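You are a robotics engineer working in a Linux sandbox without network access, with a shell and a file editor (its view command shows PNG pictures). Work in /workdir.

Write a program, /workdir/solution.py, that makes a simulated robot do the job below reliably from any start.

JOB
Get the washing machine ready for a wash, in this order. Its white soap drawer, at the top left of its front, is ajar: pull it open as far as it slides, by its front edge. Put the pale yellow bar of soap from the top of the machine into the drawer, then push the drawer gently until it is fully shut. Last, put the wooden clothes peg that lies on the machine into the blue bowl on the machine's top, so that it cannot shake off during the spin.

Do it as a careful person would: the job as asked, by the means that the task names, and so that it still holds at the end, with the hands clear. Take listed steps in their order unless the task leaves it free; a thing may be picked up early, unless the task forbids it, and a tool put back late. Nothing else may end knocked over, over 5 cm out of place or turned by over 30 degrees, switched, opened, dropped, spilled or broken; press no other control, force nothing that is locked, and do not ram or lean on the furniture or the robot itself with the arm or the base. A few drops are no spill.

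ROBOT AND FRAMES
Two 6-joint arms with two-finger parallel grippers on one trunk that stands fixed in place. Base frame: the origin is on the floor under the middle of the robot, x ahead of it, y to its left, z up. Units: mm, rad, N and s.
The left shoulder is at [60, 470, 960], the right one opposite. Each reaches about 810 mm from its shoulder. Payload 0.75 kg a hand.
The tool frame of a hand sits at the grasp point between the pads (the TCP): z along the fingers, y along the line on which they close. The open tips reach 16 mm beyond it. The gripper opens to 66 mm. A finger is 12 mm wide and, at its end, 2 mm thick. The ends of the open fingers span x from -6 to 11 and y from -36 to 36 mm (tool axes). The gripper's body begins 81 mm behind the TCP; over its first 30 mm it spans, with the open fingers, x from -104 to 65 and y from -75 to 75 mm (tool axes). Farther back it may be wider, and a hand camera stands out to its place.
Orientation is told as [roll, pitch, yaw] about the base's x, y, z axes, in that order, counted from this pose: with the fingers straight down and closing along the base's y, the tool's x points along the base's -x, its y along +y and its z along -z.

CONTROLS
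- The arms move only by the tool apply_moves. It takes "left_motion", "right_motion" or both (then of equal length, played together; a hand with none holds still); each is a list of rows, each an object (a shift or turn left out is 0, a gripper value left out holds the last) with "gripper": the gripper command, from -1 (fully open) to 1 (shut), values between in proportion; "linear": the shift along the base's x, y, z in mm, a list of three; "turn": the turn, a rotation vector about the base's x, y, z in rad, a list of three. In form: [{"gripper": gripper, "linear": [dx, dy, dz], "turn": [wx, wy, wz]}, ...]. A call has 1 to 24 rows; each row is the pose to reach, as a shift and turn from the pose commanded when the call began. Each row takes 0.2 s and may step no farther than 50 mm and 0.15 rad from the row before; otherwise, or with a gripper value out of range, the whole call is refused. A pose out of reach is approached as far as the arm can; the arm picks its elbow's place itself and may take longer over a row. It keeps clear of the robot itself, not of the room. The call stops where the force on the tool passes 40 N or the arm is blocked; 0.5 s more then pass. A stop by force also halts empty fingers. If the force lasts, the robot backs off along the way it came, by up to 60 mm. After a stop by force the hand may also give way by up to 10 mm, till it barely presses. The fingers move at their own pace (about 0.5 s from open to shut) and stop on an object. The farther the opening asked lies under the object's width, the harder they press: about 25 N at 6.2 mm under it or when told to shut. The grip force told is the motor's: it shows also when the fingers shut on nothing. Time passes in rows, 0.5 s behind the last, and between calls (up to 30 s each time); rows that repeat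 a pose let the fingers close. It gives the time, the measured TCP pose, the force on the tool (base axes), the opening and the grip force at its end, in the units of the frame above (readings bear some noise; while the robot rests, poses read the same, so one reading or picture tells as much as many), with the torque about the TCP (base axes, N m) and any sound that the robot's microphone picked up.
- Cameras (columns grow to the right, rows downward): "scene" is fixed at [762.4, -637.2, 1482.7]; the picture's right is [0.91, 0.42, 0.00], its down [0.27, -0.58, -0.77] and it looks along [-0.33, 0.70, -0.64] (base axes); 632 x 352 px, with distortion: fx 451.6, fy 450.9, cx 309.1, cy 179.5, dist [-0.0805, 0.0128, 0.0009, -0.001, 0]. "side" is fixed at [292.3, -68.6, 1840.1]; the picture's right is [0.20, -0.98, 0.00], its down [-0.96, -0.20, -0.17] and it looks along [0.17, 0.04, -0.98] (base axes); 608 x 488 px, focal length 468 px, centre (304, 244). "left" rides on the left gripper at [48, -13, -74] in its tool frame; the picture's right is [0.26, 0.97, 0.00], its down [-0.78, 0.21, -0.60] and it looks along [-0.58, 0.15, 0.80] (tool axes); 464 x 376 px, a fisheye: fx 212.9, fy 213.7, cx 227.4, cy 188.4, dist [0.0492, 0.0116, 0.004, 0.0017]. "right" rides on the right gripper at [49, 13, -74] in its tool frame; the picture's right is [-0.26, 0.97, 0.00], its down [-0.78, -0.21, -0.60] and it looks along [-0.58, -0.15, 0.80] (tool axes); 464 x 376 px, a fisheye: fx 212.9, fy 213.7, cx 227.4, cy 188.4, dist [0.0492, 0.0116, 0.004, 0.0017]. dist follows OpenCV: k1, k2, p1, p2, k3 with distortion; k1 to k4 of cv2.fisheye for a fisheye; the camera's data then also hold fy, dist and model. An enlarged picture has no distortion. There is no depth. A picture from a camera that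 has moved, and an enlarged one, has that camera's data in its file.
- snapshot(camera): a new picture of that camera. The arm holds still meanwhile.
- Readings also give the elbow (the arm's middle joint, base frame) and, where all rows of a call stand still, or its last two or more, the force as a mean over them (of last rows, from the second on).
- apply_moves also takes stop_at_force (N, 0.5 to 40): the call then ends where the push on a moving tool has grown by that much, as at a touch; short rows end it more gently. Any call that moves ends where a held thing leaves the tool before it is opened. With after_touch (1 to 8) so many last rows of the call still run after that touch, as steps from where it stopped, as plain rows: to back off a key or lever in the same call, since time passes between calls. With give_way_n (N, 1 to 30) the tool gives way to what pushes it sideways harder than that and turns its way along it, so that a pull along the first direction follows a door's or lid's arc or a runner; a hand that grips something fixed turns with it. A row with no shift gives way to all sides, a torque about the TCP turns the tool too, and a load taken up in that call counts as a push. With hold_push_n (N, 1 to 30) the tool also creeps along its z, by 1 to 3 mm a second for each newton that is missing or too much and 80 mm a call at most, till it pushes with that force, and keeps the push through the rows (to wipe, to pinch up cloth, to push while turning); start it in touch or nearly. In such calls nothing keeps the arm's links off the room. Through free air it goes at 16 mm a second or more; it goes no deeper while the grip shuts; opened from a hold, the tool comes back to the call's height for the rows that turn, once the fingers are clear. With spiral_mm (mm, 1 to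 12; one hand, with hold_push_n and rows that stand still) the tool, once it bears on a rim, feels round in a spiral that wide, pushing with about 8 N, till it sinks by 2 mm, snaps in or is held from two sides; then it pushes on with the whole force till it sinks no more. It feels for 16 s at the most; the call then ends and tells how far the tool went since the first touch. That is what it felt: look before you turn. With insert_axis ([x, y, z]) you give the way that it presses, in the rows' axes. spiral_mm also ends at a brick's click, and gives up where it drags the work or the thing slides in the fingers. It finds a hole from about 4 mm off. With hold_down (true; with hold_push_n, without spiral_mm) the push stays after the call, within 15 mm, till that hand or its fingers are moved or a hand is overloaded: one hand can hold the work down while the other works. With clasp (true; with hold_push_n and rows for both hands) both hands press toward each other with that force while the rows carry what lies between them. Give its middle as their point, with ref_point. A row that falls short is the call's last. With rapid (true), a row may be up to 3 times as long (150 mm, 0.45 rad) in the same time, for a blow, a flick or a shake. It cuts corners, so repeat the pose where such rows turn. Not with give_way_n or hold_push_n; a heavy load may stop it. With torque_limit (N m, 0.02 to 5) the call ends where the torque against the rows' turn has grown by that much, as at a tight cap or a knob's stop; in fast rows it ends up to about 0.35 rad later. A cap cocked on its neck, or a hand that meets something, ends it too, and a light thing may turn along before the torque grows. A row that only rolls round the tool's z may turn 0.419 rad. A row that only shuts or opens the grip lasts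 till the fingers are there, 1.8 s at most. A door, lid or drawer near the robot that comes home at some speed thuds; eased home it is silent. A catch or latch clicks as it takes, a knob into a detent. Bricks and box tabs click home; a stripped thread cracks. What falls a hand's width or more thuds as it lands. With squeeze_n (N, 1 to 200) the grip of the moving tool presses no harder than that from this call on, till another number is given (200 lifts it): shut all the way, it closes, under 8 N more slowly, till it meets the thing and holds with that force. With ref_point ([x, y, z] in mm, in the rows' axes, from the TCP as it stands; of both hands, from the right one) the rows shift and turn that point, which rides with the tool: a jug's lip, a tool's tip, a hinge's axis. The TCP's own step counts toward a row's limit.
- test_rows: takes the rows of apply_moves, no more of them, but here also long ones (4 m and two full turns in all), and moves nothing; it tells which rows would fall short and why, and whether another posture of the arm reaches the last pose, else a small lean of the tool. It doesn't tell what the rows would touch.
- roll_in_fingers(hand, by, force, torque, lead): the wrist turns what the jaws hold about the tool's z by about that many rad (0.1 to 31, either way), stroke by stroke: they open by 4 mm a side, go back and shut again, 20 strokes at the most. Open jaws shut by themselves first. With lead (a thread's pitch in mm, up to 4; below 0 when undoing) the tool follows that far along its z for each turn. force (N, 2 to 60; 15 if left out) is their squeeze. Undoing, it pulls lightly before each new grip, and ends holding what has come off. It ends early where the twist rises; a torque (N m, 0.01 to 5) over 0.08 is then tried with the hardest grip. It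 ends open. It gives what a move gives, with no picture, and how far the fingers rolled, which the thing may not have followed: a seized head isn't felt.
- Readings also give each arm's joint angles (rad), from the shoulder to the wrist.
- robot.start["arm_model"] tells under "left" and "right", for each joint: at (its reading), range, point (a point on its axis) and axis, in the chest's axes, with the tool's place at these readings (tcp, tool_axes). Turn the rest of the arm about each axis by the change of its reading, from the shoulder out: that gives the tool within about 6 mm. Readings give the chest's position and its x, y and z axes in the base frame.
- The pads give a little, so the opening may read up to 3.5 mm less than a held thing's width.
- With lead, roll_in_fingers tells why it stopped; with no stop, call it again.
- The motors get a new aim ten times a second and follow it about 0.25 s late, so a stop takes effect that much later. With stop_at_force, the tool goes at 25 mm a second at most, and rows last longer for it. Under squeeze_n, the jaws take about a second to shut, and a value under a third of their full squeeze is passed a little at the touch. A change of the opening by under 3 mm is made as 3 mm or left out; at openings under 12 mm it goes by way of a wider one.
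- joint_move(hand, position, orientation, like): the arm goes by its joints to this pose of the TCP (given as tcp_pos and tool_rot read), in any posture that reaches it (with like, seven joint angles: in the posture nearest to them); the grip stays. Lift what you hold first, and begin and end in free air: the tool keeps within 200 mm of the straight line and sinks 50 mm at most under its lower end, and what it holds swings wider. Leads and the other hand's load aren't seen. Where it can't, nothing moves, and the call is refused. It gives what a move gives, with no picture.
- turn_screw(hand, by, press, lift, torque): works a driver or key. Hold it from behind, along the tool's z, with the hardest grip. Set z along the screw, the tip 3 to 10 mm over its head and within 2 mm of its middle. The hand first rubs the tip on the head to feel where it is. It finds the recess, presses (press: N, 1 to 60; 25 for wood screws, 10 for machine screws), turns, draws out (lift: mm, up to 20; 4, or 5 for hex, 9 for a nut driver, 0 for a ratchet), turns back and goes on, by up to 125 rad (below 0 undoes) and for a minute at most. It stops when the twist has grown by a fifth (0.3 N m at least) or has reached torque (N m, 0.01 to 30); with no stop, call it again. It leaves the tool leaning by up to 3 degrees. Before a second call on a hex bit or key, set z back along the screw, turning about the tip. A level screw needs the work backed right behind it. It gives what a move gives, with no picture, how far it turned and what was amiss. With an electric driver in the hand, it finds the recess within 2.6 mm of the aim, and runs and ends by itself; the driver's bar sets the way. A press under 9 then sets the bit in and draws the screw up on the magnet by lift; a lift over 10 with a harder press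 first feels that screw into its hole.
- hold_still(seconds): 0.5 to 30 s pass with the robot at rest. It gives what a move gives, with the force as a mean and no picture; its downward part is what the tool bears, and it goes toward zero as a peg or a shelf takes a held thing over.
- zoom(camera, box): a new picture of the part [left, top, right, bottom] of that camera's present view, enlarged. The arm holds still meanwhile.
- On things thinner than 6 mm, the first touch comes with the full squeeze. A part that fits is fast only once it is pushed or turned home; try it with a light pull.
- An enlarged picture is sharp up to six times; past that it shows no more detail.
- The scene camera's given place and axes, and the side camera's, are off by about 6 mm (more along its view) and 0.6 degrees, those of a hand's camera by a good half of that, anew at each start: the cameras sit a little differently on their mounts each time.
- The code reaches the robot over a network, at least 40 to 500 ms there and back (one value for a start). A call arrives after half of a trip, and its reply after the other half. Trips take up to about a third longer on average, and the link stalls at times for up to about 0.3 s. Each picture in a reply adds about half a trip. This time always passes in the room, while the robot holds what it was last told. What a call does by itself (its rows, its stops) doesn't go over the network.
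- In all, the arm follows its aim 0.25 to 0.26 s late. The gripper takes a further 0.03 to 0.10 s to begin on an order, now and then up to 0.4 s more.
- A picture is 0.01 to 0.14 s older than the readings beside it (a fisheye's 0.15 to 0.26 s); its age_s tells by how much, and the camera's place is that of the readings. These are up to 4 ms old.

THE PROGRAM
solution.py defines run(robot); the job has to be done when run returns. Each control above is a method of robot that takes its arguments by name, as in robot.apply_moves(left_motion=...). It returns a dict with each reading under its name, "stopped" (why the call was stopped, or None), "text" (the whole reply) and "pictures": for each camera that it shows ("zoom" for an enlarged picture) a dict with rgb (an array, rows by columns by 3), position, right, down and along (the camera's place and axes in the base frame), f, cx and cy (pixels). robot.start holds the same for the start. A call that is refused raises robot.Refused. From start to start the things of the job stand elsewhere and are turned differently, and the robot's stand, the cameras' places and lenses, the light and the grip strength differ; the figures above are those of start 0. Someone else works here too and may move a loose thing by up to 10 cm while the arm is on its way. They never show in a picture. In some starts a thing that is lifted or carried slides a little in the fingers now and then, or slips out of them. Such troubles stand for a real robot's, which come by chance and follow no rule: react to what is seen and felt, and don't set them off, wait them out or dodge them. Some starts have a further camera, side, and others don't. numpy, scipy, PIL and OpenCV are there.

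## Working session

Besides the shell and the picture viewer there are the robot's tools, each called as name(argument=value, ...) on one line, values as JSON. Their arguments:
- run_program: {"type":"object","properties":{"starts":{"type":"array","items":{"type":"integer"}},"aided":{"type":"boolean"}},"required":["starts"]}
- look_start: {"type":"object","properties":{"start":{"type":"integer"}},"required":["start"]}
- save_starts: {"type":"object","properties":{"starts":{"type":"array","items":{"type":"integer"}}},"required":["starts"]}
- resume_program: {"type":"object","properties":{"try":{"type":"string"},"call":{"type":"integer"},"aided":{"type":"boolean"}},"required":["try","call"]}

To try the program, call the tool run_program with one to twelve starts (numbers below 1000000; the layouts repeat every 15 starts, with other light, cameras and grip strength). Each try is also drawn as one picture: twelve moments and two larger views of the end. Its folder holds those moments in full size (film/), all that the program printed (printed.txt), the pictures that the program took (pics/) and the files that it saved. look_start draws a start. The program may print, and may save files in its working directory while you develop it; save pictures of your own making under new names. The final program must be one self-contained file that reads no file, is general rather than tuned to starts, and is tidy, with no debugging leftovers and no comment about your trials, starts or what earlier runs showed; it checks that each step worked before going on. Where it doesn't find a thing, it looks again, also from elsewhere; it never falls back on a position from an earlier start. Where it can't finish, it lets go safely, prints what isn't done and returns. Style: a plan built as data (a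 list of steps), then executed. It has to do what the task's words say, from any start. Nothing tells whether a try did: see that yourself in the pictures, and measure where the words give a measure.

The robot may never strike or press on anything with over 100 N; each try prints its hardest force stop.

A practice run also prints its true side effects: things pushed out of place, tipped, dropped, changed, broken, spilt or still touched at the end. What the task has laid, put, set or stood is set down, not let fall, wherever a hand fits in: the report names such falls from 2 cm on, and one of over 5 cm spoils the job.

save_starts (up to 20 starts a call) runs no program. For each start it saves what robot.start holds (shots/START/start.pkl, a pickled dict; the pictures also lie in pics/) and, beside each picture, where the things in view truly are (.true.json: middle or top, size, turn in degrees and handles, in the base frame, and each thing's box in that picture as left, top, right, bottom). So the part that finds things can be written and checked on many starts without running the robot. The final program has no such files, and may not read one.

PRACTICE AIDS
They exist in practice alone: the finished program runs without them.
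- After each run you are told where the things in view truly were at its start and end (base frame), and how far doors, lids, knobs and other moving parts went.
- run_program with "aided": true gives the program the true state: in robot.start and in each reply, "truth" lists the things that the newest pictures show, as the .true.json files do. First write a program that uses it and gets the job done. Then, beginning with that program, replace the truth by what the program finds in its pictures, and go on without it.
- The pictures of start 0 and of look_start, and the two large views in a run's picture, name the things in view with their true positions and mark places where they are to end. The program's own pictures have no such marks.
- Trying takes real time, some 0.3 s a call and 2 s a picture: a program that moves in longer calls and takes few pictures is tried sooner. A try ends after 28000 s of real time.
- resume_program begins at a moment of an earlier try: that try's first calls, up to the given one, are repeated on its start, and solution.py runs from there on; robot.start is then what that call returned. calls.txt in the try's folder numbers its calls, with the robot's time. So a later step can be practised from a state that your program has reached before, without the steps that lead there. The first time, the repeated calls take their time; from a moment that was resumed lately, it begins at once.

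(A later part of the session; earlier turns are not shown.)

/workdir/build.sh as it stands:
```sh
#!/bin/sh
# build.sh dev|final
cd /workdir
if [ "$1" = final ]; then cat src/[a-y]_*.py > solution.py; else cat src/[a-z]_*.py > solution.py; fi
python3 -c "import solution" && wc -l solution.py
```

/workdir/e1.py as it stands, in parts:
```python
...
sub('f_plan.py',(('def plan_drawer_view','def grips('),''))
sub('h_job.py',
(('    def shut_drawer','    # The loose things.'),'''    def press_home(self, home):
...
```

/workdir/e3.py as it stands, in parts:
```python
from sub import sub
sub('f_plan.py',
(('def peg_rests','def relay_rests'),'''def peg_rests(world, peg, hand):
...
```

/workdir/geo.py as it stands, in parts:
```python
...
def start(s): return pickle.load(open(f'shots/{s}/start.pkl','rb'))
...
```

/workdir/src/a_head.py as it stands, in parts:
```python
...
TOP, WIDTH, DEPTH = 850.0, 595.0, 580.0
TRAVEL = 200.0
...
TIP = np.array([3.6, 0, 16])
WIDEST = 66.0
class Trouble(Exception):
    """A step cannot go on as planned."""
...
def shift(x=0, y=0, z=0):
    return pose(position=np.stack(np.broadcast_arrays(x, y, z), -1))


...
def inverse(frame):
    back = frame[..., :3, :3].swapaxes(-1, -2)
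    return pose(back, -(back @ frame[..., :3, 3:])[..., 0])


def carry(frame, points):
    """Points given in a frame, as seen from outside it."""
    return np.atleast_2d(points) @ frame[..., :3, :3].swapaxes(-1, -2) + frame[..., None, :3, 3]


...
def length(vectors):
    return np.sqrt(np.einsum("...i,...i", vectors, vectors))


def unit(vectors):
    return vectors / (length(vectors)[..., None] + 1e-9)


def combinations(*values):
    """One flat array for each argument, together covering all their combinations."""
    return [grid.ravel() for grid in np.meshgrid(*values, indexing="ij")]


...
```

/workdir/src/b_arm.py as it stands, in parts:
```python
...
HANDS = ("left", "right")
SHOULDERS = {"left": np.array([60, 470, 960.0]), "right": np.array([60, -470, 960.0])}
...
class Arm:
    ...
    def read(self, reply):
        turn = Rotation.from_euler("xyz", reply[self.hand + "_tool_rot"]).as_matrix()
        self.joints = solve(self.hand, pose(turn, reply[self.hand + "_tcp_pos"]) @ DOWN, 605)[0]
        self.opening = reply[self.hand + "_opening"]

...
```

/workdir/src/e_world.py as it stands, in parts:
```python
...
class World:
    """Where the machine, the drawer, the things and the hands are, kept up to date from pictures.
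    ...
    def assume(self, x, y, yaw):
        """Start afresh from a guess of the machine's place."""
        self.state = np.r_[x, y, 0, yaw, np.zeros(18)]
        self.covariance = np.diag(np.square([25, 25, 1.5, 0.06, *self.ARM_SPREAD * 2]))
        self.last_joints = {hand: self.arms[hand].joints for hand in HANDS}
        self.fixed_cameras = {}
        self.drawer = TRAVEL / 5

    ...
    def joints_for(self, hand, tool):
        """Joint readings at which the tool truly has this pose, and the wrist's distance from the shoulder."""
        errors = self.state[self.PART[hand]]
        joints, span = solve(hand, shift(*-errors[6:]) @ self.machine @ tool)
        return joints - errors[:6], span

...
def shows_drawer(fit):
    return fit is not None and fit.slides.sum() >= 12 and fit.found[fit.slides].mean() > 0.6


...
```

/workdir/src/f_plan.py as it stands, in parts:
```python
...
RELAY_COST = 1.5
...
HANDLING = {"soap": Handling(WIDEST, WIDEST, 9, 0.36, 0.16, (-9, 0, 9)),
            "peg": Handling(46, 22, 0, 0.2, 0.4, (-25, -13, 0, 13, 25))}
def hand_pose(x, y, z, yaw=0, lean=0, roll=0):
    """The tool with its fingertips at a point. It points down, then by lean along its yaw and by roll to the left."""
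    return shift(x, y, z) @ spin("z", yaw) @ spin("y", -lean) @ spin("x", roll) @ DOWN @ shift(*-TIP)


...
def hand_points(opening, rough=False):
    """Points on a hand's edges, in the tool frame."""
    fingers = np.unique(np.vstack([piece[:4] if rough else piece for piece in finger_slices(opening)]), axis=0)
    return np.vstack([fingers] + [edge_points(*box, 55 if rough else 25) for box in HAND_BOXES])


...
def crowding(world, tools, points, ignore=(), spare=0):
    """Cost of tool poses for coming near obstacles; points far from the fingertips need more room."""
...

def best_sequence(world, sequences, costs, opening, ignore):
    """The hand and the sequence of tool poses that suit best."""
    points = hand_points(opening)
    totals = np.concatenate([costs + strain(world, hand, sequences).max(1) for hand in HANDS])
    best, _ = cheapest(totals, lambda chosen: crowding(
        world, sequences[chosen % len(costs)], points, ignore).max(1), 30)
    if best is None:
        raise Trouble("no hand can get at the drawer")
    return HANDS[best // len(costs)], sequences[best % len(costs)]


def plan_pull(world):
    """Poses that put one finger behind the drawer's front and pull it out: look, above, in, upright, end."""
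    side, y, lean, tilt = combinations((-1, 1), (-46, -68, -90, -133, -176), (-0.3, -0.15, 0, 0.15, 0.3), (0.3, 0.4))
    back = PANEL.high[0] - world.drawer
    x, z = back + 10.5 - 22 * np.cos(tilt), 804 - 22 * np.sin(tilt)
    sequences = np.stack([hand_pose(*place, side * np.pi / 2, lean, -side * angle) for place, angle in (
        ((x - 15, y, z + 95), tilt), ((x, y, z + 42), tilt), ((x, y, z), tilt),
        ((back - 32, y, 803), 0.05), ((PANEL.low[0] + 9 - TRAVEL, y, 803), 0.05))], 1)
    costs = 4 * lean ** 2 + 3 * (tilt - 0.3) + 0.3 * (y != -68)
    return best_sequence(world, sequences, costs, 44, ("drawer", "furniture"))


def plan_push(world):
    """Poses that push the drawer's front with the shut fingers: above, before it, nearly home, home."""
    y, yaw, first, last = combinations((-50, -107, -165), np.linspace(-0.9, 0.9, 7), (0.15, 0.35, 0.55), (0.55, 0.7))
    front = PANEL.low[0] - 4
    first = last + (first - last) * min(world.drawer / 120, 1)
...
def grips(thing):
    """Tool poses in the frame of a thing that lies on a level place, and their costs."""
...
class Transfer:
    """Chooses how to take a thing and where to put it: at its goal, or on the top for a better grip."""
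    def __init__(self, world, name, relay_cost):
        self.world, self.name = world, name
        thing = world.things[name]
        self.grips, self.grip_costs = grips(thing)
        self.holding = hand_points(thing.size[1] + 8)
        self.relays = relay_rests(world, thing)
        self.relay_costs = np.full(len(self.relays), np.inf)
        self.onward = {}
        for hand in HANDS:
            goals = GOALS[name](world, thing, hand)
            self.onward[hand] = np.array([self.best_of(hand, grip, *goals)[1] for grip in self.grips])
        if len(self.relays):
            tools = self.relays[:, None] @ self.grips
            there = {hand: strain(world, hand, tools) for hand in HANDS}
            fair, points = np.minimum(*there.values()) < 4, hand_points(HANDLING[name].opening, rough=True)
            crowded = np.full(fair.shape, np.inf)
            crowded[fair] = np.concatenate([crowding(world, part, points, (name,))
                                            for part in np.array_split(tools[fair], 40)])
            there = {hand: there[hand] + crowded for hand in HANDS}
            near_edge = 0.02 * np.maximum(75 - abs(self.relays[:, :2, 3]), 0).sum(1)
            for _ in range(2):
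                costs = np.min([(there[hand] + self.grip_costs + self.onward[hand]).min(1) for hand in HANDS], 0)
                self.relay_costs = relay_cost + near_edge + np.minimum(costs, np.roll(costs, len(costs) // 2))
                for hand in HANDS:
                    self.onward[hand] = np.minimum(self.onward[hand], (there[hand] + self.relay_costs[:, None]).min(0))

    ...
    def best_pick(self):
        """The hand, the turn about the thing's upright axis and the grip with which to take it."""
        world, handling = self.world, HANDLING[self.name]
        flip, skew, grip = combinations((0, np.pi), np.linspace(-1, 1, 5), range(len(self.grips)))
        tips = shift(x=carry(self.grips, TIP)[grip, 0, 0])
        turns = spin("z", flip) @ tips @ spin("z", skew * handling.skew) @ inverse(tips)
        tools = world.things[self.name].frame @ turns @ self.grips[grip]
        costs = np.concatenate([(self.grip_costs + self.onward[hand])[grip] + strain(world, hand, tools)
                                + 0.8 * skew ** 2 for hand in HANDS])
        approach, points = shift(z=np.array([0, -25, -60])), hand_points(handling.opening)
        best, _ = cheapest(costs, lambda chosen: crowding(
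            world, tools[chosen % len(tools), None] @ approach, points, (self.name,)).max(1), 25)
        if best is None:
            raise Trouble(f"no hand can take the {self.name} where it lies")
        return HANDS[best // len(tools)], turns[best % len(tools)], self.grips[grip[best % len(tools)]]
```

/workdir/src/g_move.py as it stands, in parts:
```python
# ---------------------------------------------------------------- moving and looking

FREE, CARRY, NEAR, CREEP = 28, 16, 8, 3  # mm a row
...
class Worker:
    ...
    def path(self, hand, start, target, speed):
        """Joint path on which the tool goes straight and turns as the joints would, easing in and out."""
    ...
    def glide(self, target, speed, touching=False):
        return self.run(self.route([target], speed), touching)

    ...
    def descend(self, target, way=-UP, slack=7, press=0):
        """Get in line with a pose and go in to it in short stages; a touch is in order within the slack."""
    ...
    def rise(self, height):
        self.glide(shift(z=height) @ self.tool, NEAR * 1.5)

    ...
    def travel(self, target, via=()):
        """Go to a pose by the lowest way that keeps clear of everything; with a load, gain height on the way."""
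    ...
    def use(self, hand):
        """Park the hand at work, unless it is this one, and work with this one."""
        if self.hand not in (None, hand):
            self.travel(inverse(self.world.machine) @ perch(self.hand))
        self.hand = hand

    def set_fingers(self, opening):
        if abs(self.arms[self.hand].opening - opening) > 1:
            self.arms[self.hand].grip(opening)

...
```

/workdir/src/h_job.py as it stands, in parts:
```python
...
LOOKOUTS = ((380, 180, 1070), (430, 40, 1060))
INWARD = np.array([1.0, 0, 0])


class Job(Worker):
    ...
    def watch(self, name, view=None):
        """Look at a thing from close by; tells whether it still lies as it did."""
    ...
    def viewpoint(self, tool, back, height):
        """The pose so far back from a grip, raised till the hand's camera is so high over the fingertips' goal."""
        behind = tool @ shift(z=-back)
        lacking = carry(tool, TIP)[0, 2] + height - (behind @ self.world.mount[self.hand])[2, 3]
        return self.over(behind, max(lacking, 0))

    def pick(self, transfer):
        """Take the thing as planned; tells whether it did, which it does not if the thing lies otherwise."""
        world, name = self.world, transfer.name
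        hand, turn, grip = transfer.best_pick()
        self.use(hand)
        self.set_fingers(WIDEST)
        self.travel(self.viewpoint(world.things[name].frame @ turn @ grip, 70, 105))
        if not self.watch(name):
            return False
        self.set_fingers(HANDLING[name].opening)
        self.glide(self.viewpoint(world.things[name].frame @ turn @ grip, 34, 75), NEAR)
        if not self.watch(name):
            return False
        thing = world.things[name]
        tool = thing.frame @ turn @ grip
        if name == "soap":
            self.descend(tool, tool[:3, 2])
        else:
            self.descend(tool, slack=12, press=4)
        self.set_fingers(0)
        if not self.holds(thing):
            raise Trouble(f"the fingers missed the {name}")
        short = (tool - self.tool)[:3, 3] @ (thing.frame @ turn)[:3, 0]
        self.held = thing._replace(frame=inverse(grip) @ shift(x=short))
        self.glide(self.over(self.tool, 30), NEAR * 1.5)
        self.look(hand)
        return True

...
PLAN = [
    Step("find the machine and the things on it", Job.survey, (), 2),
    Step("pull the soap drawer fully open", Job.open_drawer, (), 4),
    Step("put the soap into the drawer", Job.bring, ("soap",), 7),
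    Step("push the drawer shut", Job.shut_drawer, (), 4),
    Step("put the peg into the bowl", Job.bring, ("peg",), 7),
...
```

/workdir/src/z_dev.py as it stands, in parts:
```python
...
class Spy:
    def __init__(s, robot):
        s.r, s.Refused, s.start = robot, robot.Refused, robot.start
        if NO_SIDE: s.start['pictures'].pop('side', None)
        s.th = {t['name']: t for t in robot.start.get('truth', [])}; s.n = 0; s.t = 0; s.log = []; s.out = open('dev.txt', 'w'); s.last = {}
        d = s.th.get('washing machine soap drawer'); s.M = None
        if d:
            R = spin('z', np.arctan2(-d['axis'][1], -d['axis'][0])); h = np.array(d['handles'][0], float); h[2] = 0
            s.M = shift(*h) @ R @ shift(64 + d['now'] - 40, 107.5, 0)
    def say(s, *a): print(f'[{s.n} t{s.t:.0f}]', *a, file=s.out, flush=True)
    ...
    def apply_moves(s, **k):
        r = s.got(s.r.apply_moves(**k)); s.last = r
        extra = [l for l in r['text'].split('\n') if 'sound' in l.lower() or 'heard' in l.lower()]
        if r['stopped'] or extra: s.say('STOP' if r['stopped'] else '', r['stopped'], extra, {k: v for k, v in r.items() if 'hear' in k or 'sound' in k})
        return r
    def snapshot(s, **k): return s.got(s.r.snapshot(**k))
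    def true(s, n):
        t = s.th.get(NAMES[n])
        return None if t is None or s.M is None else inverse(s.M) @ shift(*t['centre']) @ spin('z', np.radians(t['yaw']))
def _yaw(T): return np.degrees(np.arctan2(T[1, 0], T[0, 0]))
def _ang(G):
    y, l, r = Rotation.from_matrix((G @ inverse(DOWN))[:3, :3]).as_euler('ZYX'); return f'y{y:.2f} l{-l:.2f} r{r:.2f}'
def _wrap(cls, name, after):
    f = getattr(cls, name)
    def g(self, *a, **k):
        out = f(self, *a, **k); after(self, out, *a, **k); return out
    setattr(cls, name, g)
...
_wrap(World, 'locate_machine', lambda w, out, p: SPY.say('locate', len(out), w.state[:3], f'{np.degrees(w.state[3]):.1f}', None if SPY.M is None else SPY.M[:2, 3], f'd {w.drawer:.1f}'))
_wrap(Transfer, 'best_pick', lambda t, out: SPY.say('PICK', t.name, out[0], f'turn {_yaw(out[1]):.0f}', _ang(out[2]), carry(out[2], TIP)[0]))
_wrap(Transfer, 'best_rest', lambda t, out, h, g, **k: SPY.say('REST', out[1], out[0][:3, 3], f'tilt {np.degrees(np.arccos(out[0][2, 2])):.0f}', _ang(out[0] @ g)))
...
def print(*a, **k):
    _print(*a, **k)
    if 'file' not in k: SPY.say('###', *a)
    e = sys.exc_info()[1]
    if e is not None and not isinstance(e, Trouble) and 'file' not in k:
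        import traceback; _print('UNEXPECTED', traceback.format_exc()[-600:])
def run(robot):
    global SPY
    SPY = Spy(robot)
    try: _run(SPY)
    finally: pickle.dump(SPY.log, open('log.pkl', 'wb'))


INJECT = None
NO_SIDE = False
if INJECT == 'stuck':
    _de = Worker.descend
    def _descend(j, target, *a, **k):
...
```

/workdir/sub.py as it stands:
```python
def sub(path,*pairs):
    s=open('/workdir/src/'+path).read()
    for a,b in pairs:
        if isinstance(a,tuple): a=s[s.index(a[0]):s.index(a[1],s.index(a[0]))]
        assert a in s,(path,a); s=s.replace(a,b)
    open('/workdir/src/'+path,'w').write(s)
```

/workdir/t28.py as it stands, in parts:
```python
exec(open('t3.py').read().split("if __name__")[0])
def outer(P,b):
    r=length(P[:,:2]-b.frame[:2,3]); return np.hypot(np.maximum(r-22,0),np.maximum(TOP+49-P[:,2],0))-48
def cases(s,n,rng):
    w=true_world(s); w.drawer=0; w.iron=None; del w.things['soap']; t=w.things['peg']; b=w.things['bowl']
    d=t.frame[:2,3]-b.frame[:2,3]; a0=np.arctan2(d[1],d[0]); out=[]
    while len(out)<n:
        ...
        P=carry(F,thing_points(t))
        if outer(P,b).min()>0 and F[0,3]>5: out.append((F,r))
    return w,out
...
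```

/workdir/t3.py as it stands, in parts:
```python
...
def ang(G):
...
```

```bash
cd /workdir; cp -r src /workdir/src_v1; cat > /tmp/e.py <<'E'
import sys; sys.path.insert(0,'/workdir')
from sub import sub
sub('f_plan.py',
('''def best_sequence(world, sequences, costs, opening, ignore):
    """The hand and the sequence of tool poses that suit best."""
''','''def best_sequence(world, sequences, costs, opening, ignore):
    """The hand and the sequence of tool poses that suit best; the first name in ignore is what they work on."""
'''),
('raise Trouble("no hand can get at the drawer")','raise Trouble(f"no hand can get at the {ignore[0]}")'),
('''        """The hand, the turn about the thing's upright axis and the grip with which to take it."""
''','''        """The hand, the turn about the thing's upright axis and the grip with which to take it, or None."""
'''),
('''        if best is None:
            raise Trouble(f"no hand can take the {self.name} where it lies")
        return HANDS[best // len(tools)], turns[best % len(tools)], self.grips[grip[best % len(tools)]]
''','''        if best is None:
            return None
        return HANDS[best // len(tools)], turns[best % len(tools)], self.grips[grip[best % len(tools)]]

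    def best_drag(self):
        """The hand and the poses that draw the thing to a free place on the top: behind, above, on it, end."""
        thing, bowl = self.world.things[self.name], self.world.things["bowl"]
        middle = thing.frame[:3, 3]
        places = np.unique(self.relays[np.isfinite(self.relay_costs), :3, 3], axis=0)
        if not len(places) or abs(middle[2] - places[0, 2]) > 8:
            raise Trouble(f"no hand can take the {self.name} where it lies")
        passing = length((np.linspace(middle, places, 8) - bowl.frame[:3, 3])[..., :2])
        way_costs = length(places - middle) / 50 + 0.5 * np.maximum(min(passing[0, 0], 115) - passing.min(0), 0)
        place, offset, yaw, lean = combinations(range(len(places)), (-0.3, 0, 0.3), np.linspace(-1.6, 1.6, 9),
                                                (0.2, 0.5, 0.8, 1.05))
        x, y, _ = (middle + np.outer(offset * thing.size[0], thing.frame[:3, 0])).T
        on = hand_pose(x, y, TOP + thing.size[2] + 5 * np.sin(lean), yaw, lean)
        end = shift(*(places[place] - middle).T[:2]) @ on
        sequences = np.stack([on @ shift(z=-60), shift(z=25) @ on, on, end], 1)
        return best_sequence(self.world, sequences, way_costs[place] + 3 * offset ** 2 + lean ** 2, 0, (self.name,))
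'''))
sub('h_job.py',
(('    def pick(self, transfer):','        thing = world.things[name]\n        tool = thing.frame @ turn'),'''    def approach(self, hand, name, grip, far_opening, near_opening):
        """Come up to a pose given in the thing's frame, looking twice; tells whether the thing lies as it did."""
        self.use(hand)
        self.set_fingers(far_opening)
        self.travel(self.viewpoint(self.world.things[name].frame @ grip, 70, 105))
        if not self.watch(name):
            return False
        self.set_fingers(near_opening)
        self.glide(self.viewpoint(self.world.things[name].frame @ grip, 34, 75), NEAR)
        return self.watch(name)

    def drag(self, transfer):
        """Press the shut fingers on the thing and draw it to a free place."""
        things, name = self.world.things, transfer.name
        hand, (_, _, on, end) = transfer.best_drag()
        grip = inverse(things[name].frame) @ on
        if self.approach(hand, name, grip, 0, 0):
            on[:2, 3] = (things[name].frame @ grip)[:2, 3]
            self.descend(on, slack=12, press=DRAG_PRESS)
            self.glide(shift(z=-DRAG_PRESS) @ end, NEAR / 2, touching=True)
            self.rise(30)

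    def pick(self, transfer):
        """Take the thing as planned; tells whether it did, which it does not if the thing lies otherwise."""
        world, name, choice = self.world, transfer.name, transfer.best_pick()
        if choice is None:
            self.drag(transfer)
            raise Trouble(f"the {name} lay where there was no room or reach to grip it")
        hand, turn, grip = choice
        if not self.approach(hand, name, turn @ grip, WIDEST, HANDLING[name].opening):
            return False
'''),
('''INWARD = np.array([1.0, 0, 0])
''','''INWARD = np.array([1.0, 0, 0])
DRAG_PRESS = 7  # how far under a dragged thing's top the soft arm is aimed
'''))
sub('z_dev.py',
("_wrap(Transfer, 'best_pick', lambda t, out: SPY.say(","_wrap(Transfer, 'best_drag', lambda t, out: SPY.say('DRAG', out[0], carry(out[1][2], TIP)[0], carry(out[1][3], TIP)[0], _ang(out[1][2]), 'true', SPY.true(t.name)[:3, 3], _yaw(SPY.true(t.name))))\n_wrap(Job, 'drag', lambda j, out, t: SPY.say('   DRAGGED to', SPY.true(t.name)[:3, 3], _yaw(SPY.true(t.name))))\n_wrap(Transfer, 'best_pick', lambda t, out: out and SPY.say("),
("INJECT = None\n","INJECT = None\nONLY_PEG = True\nif ONLY_PEG: PLAN = [PLAN[0], PLAN[-1]]\n"))
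E
python3 /tmp/e.py; ./build.sh dev; cat > t29.py <<'E'
exec(open('t28.py').read().split("if __name__=='__main__':\n  rng")[0])
rng=np.random.default_rng(1)
for s in map(int,sys.argv[1:]):
    w,cs=cases(s,14,rng); T=Transfer(w,'peg',RELAY_COST); o=''
    for F,r in cs:
        w.things['peg']=w.things['peg']._replace(frame=F)
        if T.best_pick(): continue
        t=time.time()
        try:
            h,S=T.best_drag(); o+=f' | r{r:.0f} {h[0]} {ang(S[2])[:11]} d{length((S[3]-S[2])[:3,3]):.0f} s{w.joints_for(h,S)[1].max():.0f} c{crowding(w,S,hand_points(0),("peg",)).max():.0f}'
        except Trouble: o+=f' | r{r:.0f} NONE'
    print(s,o,flush=True)
E
(OMP_NUM_THREADS=1 python3 t29.py 0 1 2 3 4 5 6 > o1.txt 2>&1 &) ; OMP_NUM_THREADS=1 timeout 560 python3 t29.py 7 8 9 10 11 12 13 14 > o2.txt 2>&1; sleep 8; cat o1.txt o2.txt
```

```text
1734 solution.py
0  | r66 NONE | r65 r y0.40 l0.80 d68 s550 c18 | r88 l y-0.40 l1.0 d124 s581 c10 | r69 r y0.40 l0.80 d86 s523 c11
1  | r58 NONE | r94 NONE | r96 NONE | r102 l y-1.20 l0.8 d234 s587 c0 | r73 NONE | r94 NONE | r72 r y-0.40 l0.8 d80 s531 c0
2  | r73 NONE | r76 r y-0.40 l0.8 d120 s564 c3 | r70 r y-0.40 l0.8 d89 s555 c25 | r81 NONE
3  | r113 r y-0.40 l0.8 d124 s583 c2 | r69 NONE | r87 r y-0.40 l0.8 d84 s573 c3
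4  | r73 l y-0.80 l0.8 d67 s567 c0 | r59 NONE | r85 NONE
5  | r80 NONE | r114 r y-0.40 l0.8 d80 s562 c3 | r74 r y-0.80 l0.8 d113 s578 c1 | r65 NONE
6  | r78 l y-0.80 l0.8 d56 s588 c0 | r93 NONE
7  | r101 r y-0.40 l1.0 d136 s585 c10 | r73 r y-0.40 l0.8 d80 s556 c2 | r86 r y-0.40 l0.8 d59 s542 c0 | r67 NONE | r88 r y-0.40 l1.0 d112 s576 c10 | r95 r y-0.40 l0.8 d107 s578 c3
8  | r69 r y0.40 l0.80 d127 s513 c17 | r62 NONE | r79 r y0.00 l1.05 d68 s576 c10 | r94 r y0.40 l0.80 d69 s593 c0
9  | r73 NONE | r70 r y-0.80 l0.8 d65 s565 c0
10  | r69 NONE
11  | r87 NONE | r73 r y-0.40 l0.8 d101 s550 c0 | r64 r y-0.80 l1.0 d133 s593 c15 | r85 NONE
12  | r114 NONE | r74 r y-0.40 l0.8 d60 s591 c0
13  | r85 r y0.00 l0.80 d98 s584 c2 | r70 NONE | r76 r y0.40 l0.50 d104 s535 c0
14  | r76 l y-1.20 l0.8 d68 s529 c0 | r74 l y-1.60 l0.8 d121 s591 c2
```

```bash
cd /workdir; cat > t30.py <<'E'
exec(open('t28.py').read().split("if __name__=='__main__':\n  rng")[0])
rng=np.random.default_rng(1); tot=[0,0,0]
for s in map(int,sys.argv[1:]):
    w,cs=cases(s,14,rng); T=Transfer(w,'peg',RELAY_COST); o=''; b=w.things['bowl'].frame[:3,3]
    for F,r in cs:
        w.things['peg']=w.things['peg']._replace(frame=F); tot[0]+=1
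        if T.best_pick(): continue
        tot[1]+=1; t=time.time()
        try: h,S=T.best_drag(); o+=f' c{crowding(w,S,hand_points(0),("peg",)).max():.0f}/{time.time()-t:.0f}s'
        except Trouble:
            tot[2]+=1; sh=[carry(inverse(w.machine),SHOULDERS[h])[0] for h in HANDS]; d=[length((F[:3,3]-q)[:2]) for q in sh]; k=np.argmin(d)
            E=carry(F,[(-30,0,0),(30,0,0)])
            o+=f' | NONE r{r:.0f} ends {length((E-b)[:,:2]).round()} reach {d[k]:.0f} behind {(F[:3,3]-b)[:2]@unit((b-sh[k])[:2]):.0f}'
    print(s,o,flush=True)
print(tot)
E
(OMP_NUM_THREADS=1 python3 t30.py 0 1 2 3 4 5 6 > o1.txt 2>&1 &) ; OMP_NUM_THREADS=1 timeout 560 python3 t30.py 7 8 9 10 11 12 13 14 > o2.txt 2>&1; sleep 8; cat o1.txt o2.txt
```

```text
0  | NONE r66 ends [77. 68.] reach 693 behind -51 c18/0s c10/0s c11/0s
1  | NONE r58 ends [65. 66.] reach 745 behind -21 | NONE r94 ends [115.  80.] reach 750 behind -20 | NONE r96 ends [126.  66.] reach 800 behind 31 c0/0s | NONE r73 ends [80. 78.] reach 794 behind 27 | NONE r94 ends [ 88. 109.] reach 779 behind 9 c0/0s
2  | NONE r73 ends [92. 62.] reach 638 behind 72 c3/0s c25/0s | NONE r81 ends [98. 72.] reach 638 behind 71
3  c2/0s | NONE r69 ends [71. 79.] reach 642 behind 62 c3/0s
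4  c0/0s | NONE r59 ends [59. 73.] reach 671 behind 33 | NONE r85 ends [ 60. 112.] reach 719 behind 83
5  | NONE r80 ends [76. 94.] reach 618 behind 79 c3/0s c1/0s | NONE r65 ends [69. 74.] reach 568 behind 26
6  c0/0s | NONE r93 ends [ 76. 116.] reach 712 behind 86
[98, 27, 14]
7  c10/0s c2/0s c0/0s | NONE r67 ends [74. 73.] reach 628 behind 29 c10/0s c3/0s
8  c17/0s | NONE r62 ends [67. 70.] reach 679 behind -54 c10/0s c0/0s
9  | NONE r73 ends [92. 63.] reach 612 behind 72 c0/0s
10  | NONE r69 ends [70. 80.] reach 604 behind 61
11  | NONE r87 ends [ 61. 115.] reach 703 behind 67 c0/0s c15/0s | NONE r85 ends [ 59. 112.] reach 706 behind 71
12  | NONE r114 ends [101. 133.] reach 745 behind -91 c0/0s
13  c2/0s | NONE r70 ends [76. 76.] reach 729 behind 24 c0/0s
14  c0/0s c2/0s
[112, 24, 8]
```

```bash
cd /workdir; cat > /tmp/e.py <<'E'
import sys; sys.path.insert(0,'/workdir')
from sub import sub
sub('f_plan.py',
(('        place, offset, yaw, lean = combinations(range(len(places))','# ---------------------------------------------------------------- moving') if 0 else '''        place, offset, yaw, lean = combinations(range(len(places)), (-0.3, 0, 0.3), np.linspace(-1.6, 1.6, 9),
                                                (0.2, 0.5, 0.8, 1.05))
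        x, y, _ = (middle + np.outer(offset * thing.size[0], thing.frame[:3, 0])).T
        on = hand_pose(x, y, TOP + thing.size[2] + 5 * np.sin(lean), yaw, lean)
''','''        place, offset, yaw, lean, roll = combinations(np.argsort(way_costs)[:6], (-0.38, -0.2, 0, 0.2, 0.38),
                                                      np.linspace(-1.8, 1.5, 12), np.linspace(0.1, 1.1, 6), (-0.4, 0, 0.4))
        x, y, _ = (middle + np.outer(offset * thing.size[0], thing.frame[:3, 0])).T
        on = hand_pose(x, y, TOP + thing.size[2] + 5 * np.sin(lean), yaw, lean, roll)
'''),
('way_costs[place] + 3 * offset ** 2 + lean ** 2, 0,','way_costs[place] + 6 * offset ** 2 + lean ** 2 + 3 * roll ** 2, 0,'))
E
python3 /tmp/e.py; (OMP_NUM_THREADS=1 python3 t30.py 0 1 2 3 4 5 6 > o1.txt 2>&1 &) ; OMP_NUM_THREADS=1 timeout 560 python3 t30.py 7 8 9 10 11 12 13 14 > o2.txt 2>&1; sleep 8; cat o1.txt o2.txt
```

```text
0  c8/0s c0/0s c7/0s c0/0s
1  | NONE r58 ends [65. 66.] reach 745 behind -21 c7/0s | NONE r96 ends [126.  66.] reach 800 behind 31 c2/0s | NONE r73 ends [80. 78.] reach 794 behind 27 | NONE r94 ends [ 88. 109.] reach 779 behind 9 c0/0s
2  | NONE r73 ends [92. 62.] reach 638 behind 72 c0/0s c3/0s | NONE r81 ends [98. 72.] reach 638 behind 71
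3  c3/0s c7/0s c1/0s
4  c0/0s | NONE r59 ends [59. 73.] reach 671 behind 33 | NONE r85 ends [ 60. 112.] reach 719 behind 83
5  | NONE r80 ends [76. 94.] reach 618 behind 79 c0/0s c0/0s c19/0s
6  c0/0s | NONE r93 ends [ 76. 116.] reach 712 behind 86
[98, 27, 10]
7  c7/0s c0/0s c0/0s | NONE r67 ends [74. 73.] reach 628 behind 29 c8/0s c5/0s
8  c0/0s | NONE r62 ends [67. 70.] reach 679 behind -54 c0/0s c0/0s
9  | NONE r73 ends [92. 63.] reach 612 behind 72 c0/0s
10  c0/0s
11  | NONE r87 ends [ 61. 115.] reach 703 behind 67 c0/0s c0/0s | NONE r85 ends [ 59. 112.] reach 706 behind 71
12  c0/0s c0/0s
13  c0/0s c9/0s c0/0s
14  c0/0s c0/0s
[112, 24, 5]
```

```bash
cd /workdir; ./build.sh dev
```

```text
1734 solution.py
```

resume_program(try="032_start222", call=110, aided=true)

```text
start 222: the program crashed; ended at 223 s after 0 calls; force stops 0; side effects: peg was dropped, not set down; clothes peg was let fall 9 cm into its place; picture: runs/034_start222/film.png
truly, at the start (base frame, mm): washing machine soap drawer middle [461.0, 44.0, 770.0], slid to 40.0 (shut 0.0, open 200.0); home-made soap bar middle [618.0, 173.0, 867.0], turned 5.0 degrees; clothes peg middle [522.0, -11.0, 855.0], turned -6.0 degrees; bowl middle [692.0, -72.0, 877.0], turned -77.0 degrees; washing machine program dial middle [552.0, -120.0, 776.0], turned to -0.0 degrees (shut 0.0, open 315.0)
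truly, at the end (base frame, mm): washing machine soap drawer middle [489.0, 73.0, 770.0], slid to 0.0 (shut 0.0, open 200.0); home-made soap bar middle [480.0, 122.0, 758.0], turned 136.0 degrees; clothes peg middle [654.0, -6.0, 855.0], turned -146.0 degrees; bowl middle [692.0, -72.0, 877.0], turned -77.0 degrees; washing machine program dial middle [552.0, -120.0, 776.0], turned to -0.0 degrees (shut 0.0, open 315.0); washing machine power button middle [667.0, -224.0, 760.0], slid to -0.0 (shut 0.0, open 2.0); iron heat dial middle [791.0, 199.0, 929.0], turned to 0.0 degrees (shut 0.0, open 270.0); iron middle [780.0, 210.0, 926.0], turned -45.0 degrees; washing machine start button middle [742.0, -298.0, 760.0], slid to -0.0 (shut 0.0, open 2.0)
truly, parts that move: washing machine soap drawer slides from 0 (shut) to 200 (open) mm: 40 at the start, -0 to 200 on the way, 0 at the end; washing machine program dial turns from 0 (shut) to 315 (open) degrees: -0 at the start, -0 to -0 on the way, -0 at the end; washing machine door turns from 0 (shut) to 130 (open) degrees: 0 at the start, 0 to 0 on the way, 0 at the end; iron heat dial turns from 0 (shut) to 270 (open) degrees: 0 at the start, 0 to 0 on the way, 0 at the end; washing machine power button slides from 0 (shut) to 2 (open) mm: -0 at the start, -0 to -0 on the way, -0 at the end; washing machine start button slides from 0 (shut) to 2 (open) mm: -0 at the start, -0 to -0 on the way, -0 at the end
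Traceback (most recent call last):
  File "solution.py", line 1704, in run
    try: _run(SPY)
         ~~~~^^^^^
  File "solution.py", line 1623, in run
    job = Job(robot)
  File "solution.py", line 1309, in __init__
    super().__init__(robot)
    ~~~~~~~~~~~~~~~~^^^^^^^
  File "solution.py", line 1158, in __init__
    self.world = World(self.arms, robot.start["pictures"])
                 ~~~~~^^^^^^^^^^^^^^^^^^^^^^^^^^^^^^^^^^^^
  File "solution.py", line 682, in __init__
    self.given_mount = {hand: inverse(forward(hand, arms[hand].joints)) @ picture_pose(pictures[hand])
                                                                                       ~~~~~~~~^^^^^^
KeyError: 'left'
```

```bash
cd /workdir; python3 - <<'E'
from sub import sub
sub('z_dev.py',("        if NO_SIDE: s.start","""        if 'left' not in s.start['pictures'] or 'scene' not in s.start['pictures'] or 'right' not in s.start['pictures']:
            shots = [robot.snapshot(camera=c) for c in ('scene', 'right', 'left', 'side')]
            s.start = robot.start = dict(shots[-1], pictures={k: v for r in shots for k, v in r['pictures'].items()}, truth=[t for r in shots for t in r.get('truth', [])])
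        if NO_SIDE: s.start"""),
("def run(robot):\n    global SPY\n    SPY = Spy(robot)\n","def run(robot):\n    global SPY\n    SPY = Spy(robot)\n    if SPY.start['t'] > 5:\n        for h in HANDS: SPY.start.update({k: v for k, v in robot.apply_moves(**{h + '_motion': [{'gripper': -1.0}] * 2}).items() if k.startswith(h)})\n"),
("        self.drawer = TRAVEL","") if 0 else ("ONLY_PEG = True\n","ONLY_PEG = True\n_as = World.assume\ndef _assume(w, *a):\n    _as(w, *a)\n    if SPY.start['t'] > 5: w.drawer = SPY.th['washing machine soap drawer']['now']\nWorld.assume = _assume\n"))
E
./build.sh dev
```

```text
1744 solution.py
```

resume_program(try="032_start222", call=110, aided=true)

```text
start 222: the program crashed; ended at 223 s after 4 calls; force stops 0; side effects: peg was dropped, not set down; clothes peg was let fall 9 cm into its place; picture: runs/035_start222/film.png
truly, at the start (base frame, mm): washing machine soap drawer middle [461.0, 44.0, 770.0], slid to 40.0 (shut 0.0, open 200.0); home-made soap bar middle [618.0, 173.0, 867.0], turned 5.0 degrees; clothes peg middle [522.0, -11.0, 855.0], turned -6.0 degrees; bowl middle [692.0, -72.0, 877.0], turned -77.0 degrees; washing machine program dial middle [552.0, -120.0, 776.0], turned to -0.0 degrees (shut 0.0, open 315.0)
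truly, at the end (base frame, mm): washing machine soap drawer middle [489.0, 73.0, 770.0], slid to 0.0 (shut 0.0, open 200.0); clothes peg middle [654.0, -6.0, 855.0], turned -146.0 degrees; bowl middle [692.0, -72.0, 877.0], turned -77.0 degrees; washing machine program dial middle [552.0, -120.0, 776.0], turned to -0.0 degrees (shut 0.0, open 315.0); washing machine power button middle [667.0, -224.0, 760.0], slid to -0.0 (shut 0.0, open 2.0); iron heat dial middle [791.0, 199.0, 929.0], turned to 0.0 degrees (shut 0.0, open 270.0); iron middle [780.0, 210.0, 926.0], turned -45.0 degrees; washing machine start button middle [742.0, -298.0, 760.0], slid to -0.0 (shut 0.0, open 2.0)
truly, parts that move: washing machine soap drawer slides from 0 (shut) to 200 (open) mm: 40 at the start, 0 to 40 on the way, 0 at the end; washing machine program dial turns from 0 (shut) to 315 (open) degrees: -0 at the start, -0 to -0 on the way, -0 at the end; washing machine power button slides from 0 (shut) to 2 (open) mm: -0 at the start, -0 to -0 on the way, -0 at the end; iron heat dial turns from 0 (shut) to 270 (open) degrees: 0 at the start, 0 to 0 on the way, 0 at the end; washing machine start button slides from 0 (shut) to 2 (open) mm: -0 at the start, -0 to -0 on the way, -0 at the end
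Traceback (most recent call last):
  File "solution.py", line 1707, in run
    if SPY.start['t'] > 5:
       ~~~~~~~~~^^^^^
KeyError: 't'
```

```bash
cd /workdir; python3 - <<'E'
from sub import sub
sub('z_dev.py',("""            shots = [robot.snapshot(camera=c) for c in ('scene', 'right', 'left', 'side')]
            s.start = robot.start = dict(shots[-1], pictures""","""            robot.apply_moves(left_motion=[{'gripper': -1.0}] * 3, right_motion=[{'gripper': -1.0}] * 3)
            now = robot.hold_still(seconds=0.5); shots = [robot.snapshot(camera=c) for c in ('scene', 'right', 'left', 'side')]
            s.start = robot.start = dict(now, pictures"""),
(("    if SPY.start['t'] > 5:\n        for h","    try: _run"),""))
E
./build.sh dev
```

```text
1743 solution.py
```

resume_program(try="032_start222", call=110, aided=true)

```text
start 222: the program ran to its end; ended at 285 s after 42 calls; force stops 0; side effects: peg was dropped, not set down; clothes peg was let fall 9 cm into its place; picture: runs/036_start222/film.png
truly, at the start (base frame, mm): washing machine soap drawer middle [461.0, 44.0, 770.0], slid to 40.0 (shut 0.0, open 200.0); home-made soap bar middle [618.0, 173.0, 867.0], turned 5.0 degrees; clothes peg middle [522.0, -11.0, 855.0], turned -6.0 degrees; bowl middle [692.0, -72.0, 877.0], turned -77.0 degrees; washing machine program dial middle [552.0, -120.0, 776.0], turned to -0.0 degrees (shut 0.0, open 315.0)
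truly, at the end (base frame, mm): washing machine soap drawer middle [489.0, 73.0, 770.0], slid to 0.0 (shut 0.0, open 200.0); clothes peg middle [654.0, -6.0, 855.0], turned -146.0 degrees; bowl middle [692.0, -72.0, 877.0], turned -77.0 degrees
truly, parts that move: washing machine soap drawer slides from 0 (shut) to 200 (open) mm: 40 at the start, 0 to 40 on the way, 0 at the end; washing machine program dial turns from 0 (shut) to 315 (open) degrees: -0 at the start, -0 to -0 on the way, -0 at the end; washing machine power button slides from 0 (shut) to 2 (open) mm: -0 at the start, -0 to -0 on the way, -0 at the end; iron heat dial turns from 0 (shut) to 270 (open) degrees: 0 at the start, 0 to 0 on the way, 0 at the end; washing machine start button slides from 0 (shut) to 2 (open) mm: -0 at the start, -0 to -0 on the way, -0 at the end
find the machine and the things on it: the machine is not to be seen
find the machine and the things on it: the machine is not to be seen
NOT done: find the machine and the things on it
NOT done: put the peg into the bowl
```

```bash
cd /workdir; python3 - <<'E'
from sub import sub
sub('z_dev.py',("World.assume = _assume\n","World.assume = _assume\n_sd = shows_drawer\ndef shows_drawer(fit): return fit is not None if SPY.start['t'] > 5 else _sd(fit)\n"))
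E
./build.sh dev
```

```text
1745 solution.py
```

resume_program(try="032_start222", call=110, aided=true)

```text
start 222: the program ran to its end; ended at 459 s after 129 calls; force stops 0; side effects: peg was dropped, not set down; clothes peg was let fall 9 cm into its place; picture: runs/037_start222/film.png
truly, at the start (base frame, mm): washing machine soap drawer middle [461.0, 44.0, 770.0], slid to 40.0 (shut 0.0, open 200.0); home-made soap bar middle [618.0, 173.0, 867.0], turned 5.0 degrees; clothes peg middle [522.0, -11.0, 855.0], turned -6.0 degrees; bowl middle [692.0, -72.0, 877.0], turned -77.0 degrees; washing machine program dial middle [552.0, -120.0, 776.0], turned to -0.0 degrees (shut 0.0, open 315.0)
truly, at the end (base frame, mm): washing machine soap drawer middle [489.0, 73.0, 770.0], slid to 0.0 (shut 0.0, open 200.0); clothes peg middle [652.0, -3.0, 855.0], turned -151.0 degrees; bowl middle [692.0, -72.0, 877.0], turned -77.0 degrees
truly, parts that move: washing machine soap drawer slides from 0 (shut) to 200 (open) mm: 40 at the start, 0 to 40 on the way, 0 at the end; washing machine program dial turns from 0 (shut) to 315 (open) degrees: -0 at the start, -0 to -0 on the way, -0 at the end; washing machine power button slides from 0 (shut) to 2 (open) mm: -0 at the start, -0 to -0 on the way, -0 at the end; iron heat dial turns from 0 (shut) to 270 (open) degrees: 0 at the start, 0 to 0 on the way, 0 at the end; washing machine start button slides from 0 (shut) to 2 (open) mm: -0 at the start, -0 to -0 on the way, -0 at the end; washing machine door turns from 0 (shut) to 130 (open) degrees: 0 at the start, 0 to 0 on the way, 0 at the end
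done: find the machine and the things on it
put the peg into the bowl: the peg lay where there was no room or reach to grip it
put the peg into the bowl: the peg lay where there was no room or reach to grip it
put the peg into the bowl: the peg lay where there was no room or reach to grip it
put the peg into the bowl: the peg lay where there was no room or reach to grip it
put the peg into the bowl: the peg lay where there was no room or reach to grip it
put the peg into the bowl: the peg lay where there was no room or reach to grip it
put the peg into the bowl: the peg lay where there was no room or reach to grip it
NOT done: put the peg into the bowl
```

```bash
cd /workdir; ./dv 037_start222 10 62 'look' | head -50; grep DRAG runs/037_start222/dev.txt | sed 's/  */ /g' | cut -c1-150 | tail -10
```

```text
[10] glide r [86.1 -264.5 922.9] miss [-0.4 1. 0.1] F [-20.3 -20.2 -2.]
[11] spot peg 1 [152.6, -280.6, 855.2]), (72.0, 13.0, 10.0), 'err [10.4 3. 0.2] 0 tilt 180')
[12] glide r [117.3 -271.7 920.] miss [0.1 -1.1 2.2] F [-27.5 -25.2 -1.5]
[13] glide r [117.3 -271.7 897.3] miss [-0.7 0.3 -1.7] F [4.5 4.8 5.5]
[14] glide r [117.3 -271.7 869.8] miss [-1.4 1.8 -7.] T F [10.5 9.8 8.7]
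[15] glide r [99.9 -215.7 869.8] miss [1. 0.4 3.3] T F [23.5 25. -6.]
[16] glide r [98.8 -216.1 896.5] miss [1.3 -1.1 1.1] F [-1.9 -2.5 -9.4]
[16] DRAGGED to [142.9 -280. 855.] 164.00000000000003
[16] ### put the peg into the bowl: the peg lay where there was no room or reach to grip it
[17] glide r [97.6 -214.9 895.4] miss [-0.5 0.2 -1.3] T F [-0.7 -2.3 -9.2]
[18] grip 16.0 -> 15.8
[19] glide r [99.2 -215.1 930.] miss [-1.3 -0.1 1.3] F [-0.2 -1.6 -9.4]
[20] grip 66.0 -> 65.7
[24] spot peg 3 [135.3, -288.2, 855.8]), (72.0, 13.0, 10.0), 'err [-7.6 -8.2 0.8] -1 tilt 180')
[24] DRAG right [109.2 -280.1 863.2] [108.9 -216.9 863.2] y0.30 l0.70 r-0.40 true [142.9 -280. 855.] 164.00000000000003
[25] grip 0 -> 0.0
[26] travel right [53.1 -262.3 952.3] y0.30 l0.70 r-0.40 miss [-1.3 1. 0.9] span 540
[27] spot peg 1 [152.2, -278.7, 855.]), (72.0, 13.0, 10.0), 'err [9.4 1.4 0.] 0 tilt 180')
[27] DRAGGED to [142.9 -280. 855.] 164.00000000000003
[27] ### put the peg into the bowl: the peg lay where there was no room or reach to grip it
[28] grip 66.0 -> 65.7
[32] spot peg 4 [152.4, -279. , 855.3]), (72.0, 13.0, 10.0), 'err [9.6 1.1 0.3] 1 tilt 180')
[32] DRAG right [126.1 -271.7 863.9] [108.6 -217.7 863.9] y-0.30 l0.90 r0.00 true [142.9 -280. 855.] 164.00000000000003
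[33] grip 0 -> 0.0
[34] travel right [63.9 -252.4 962.2] y-0.30 l0.90 r-0.00 miss [1.6 -1.3 -1.2] span 536
[35] spot peg 1 [151.5, -279.8, 855.3]), (72.0, 13.0, 10.0), 'err [8.6 0.2 0.3] 1 tilt 180')
[36] glide r [89.8 -261.7 932.2] miss [0.8 0.4 -0.8] F [-19.2 -17.9 0.5]
[37] spot peg 1 [151.7, -279.5, 855.2]), (72.0, 13.0, 10.0), 'err [8.8 0.5 0.2] 0 tilt 180')
[38] glide r [115.5 -269.1 930.] miss [-0.5 -0.5 0.7] F [-24.6 -22.6 -1.5]
[39] glide r [115.5 -269.1 911.8] miss [-0.5 1. -1.7] F [1.6 1.3 6.2]
[40] glide r [115.5 -269.1 894.2] miss [0.9 -0.7 2.9] F [-12.5 -11.5 2.5]
[41] glide r [115.5 -269.1 869.7] miss [-1. 1.6 -7.1] T F [4.5 4.8 6.6]
[42] glide r [98.8 -214.7 869.7] miss [0.1 1.5 -0.3] T F [17.9 20.4 -7.4]
[43] glide r [98.7 -216.2 900.] miss [0.4 1.1 0.2] F [1.4 1.6 -8.4]
[43] DRAGGED to [142.9 -280. 855.] 164.00000000000003
[43] ### put the peg into the bowl: the peg lay where there was no room or reach to grip it
[44] glide r [98.3 -217.3 899.9] miss [-1. -0.5 -3.3] T F [-1.7 -1.8 -8.4]
[45] grip 16.0 -> 15.8
[46] glide r [99.6 -216.8 930.] miss [0.8 0. 0.3] F [0.1 -1.9 -9.]
[47] grip 66.0 -> 65.7
[51] spot peg 4 [151.9, -278.8, 854.8]), (72.0, 13.0, 10.0), 'err [9. 1.2 -0.2] -0 tilt 180')
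[51] DRAG right [125.6 -271.2 863.9] [108.7 -217.4 863.9] y-0.30 l0.90 r0.00 true [142.9 -280. 855.] 164.00000000000003
[52] grip 0 -> 0.0
[53] travel right [63.4 -251.9 962.2] y-0.30 l0.90 r0.00 miss [-1.9 -1.6 -1.1] span 535
[54] spot peg 1 [151.2, -279.1, 855.4]), (72.0, 13.0, 10.0), 'err [8.4 0.9 0.4] 0 tilt 180')
[55] glide r [89.5 -261. 932.8] miss [0.6 1.5 -1.7] F [-18.5 -17.7 0.7]
[56] spot peg 1 [151.6, -279.3, 855.3]), (72.0, 13.0, 10.0), 'err [8.7 0.7 0.3] 0 tilt 180')
[57] glide r [115.4 -268.8 931.6] miss [-0.9 0.5 -0.5] F [-24.3 -22.4 -1.1]
[58] glide r [115.4 -268.8 913.6] miss [0.1 1.4 -1.] F [4.9 3.7 6.1]
[59] glide r [115.4 -268.8 895.1] miss [0.7 -0.7 1.3] F [2. 0.8 4.6]
[32 t285] DRAG right [ 126.1 -271.7 863.9] [ 108.6 -217.7 863.9] y-0.30 l0.90 r0.00 true [ 142.9 -280. 855. ] 164.00000000000003
[43 t314] DRAGGED to [ 142.9 -280. 855. ] 164.00000000000003
[51 t320] DRAG right [ 125.6 -271.2 863.9] [ 108.7 -217.4 863.9] y-0.30 l0.90 r0.00 true [ 142.9 -280. 855. ] 164.00000000000003
[62 t347] DRAGGED to [ 142.9 -280. 855. ] 164.00000000000003
[70 t353] DRAG right [ 125.6 -271.9 863.9] [ 108.7 -217.5 863.9] y-0.30 l0.90 r0.00 true [ 142.9 -280. 855. ] 164.00000000000003
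[81 t381] DRAGGED to [ 142.9 -280. 855. ] 164.00000000000003
[89 t387] DRAG right [ 125.4 -271.5 863.9] [ 108.8 -217.3 863.9] y-0.30 l0.90 r0.00 true [ 142.9 -280. 855. ] 164.00000000000003
[100 t415] DRAGGED to [ 142.9 -280. 855. ] 164.00000000000003
[108 t421] DRAG right [ 126.2 -272.2 863.9] [ 108.7 -217.4 863.9] y-0.30 l0.90 r0.00 true [ 142.9 -280. 855. ] 164.00000000000003
[119 t450] DRAGGED to [ 142.9 -280. 855. ] 164.00000000000003
```

```bash
cd /workdir; cat >> src/z_dev.py <<'E'


FORCE_DRAG = True
if FORCE_DRAG:
    _bp = Transfer.best_pick; _n = []
    def _best_pick(t):
        _n.append(1)
        if len(_n) > 3: raise SystemExit
        globals()['DRAG_PRESS'] = (4, 8, 14)[len(_n) - 1]
        t.relay_costs[length(t.relays[:, :3, 3] - t.world.things[t.name].frame[:3, 3]) < 55] = np.inf
        return None
    Transfer.best_pick = _best_pick
    _run2 = run
    def run(robot):
        try: _run2(robot)
        except SystemExit: pass
E
./build.sh dev
```

```text
1761 solution.py
```

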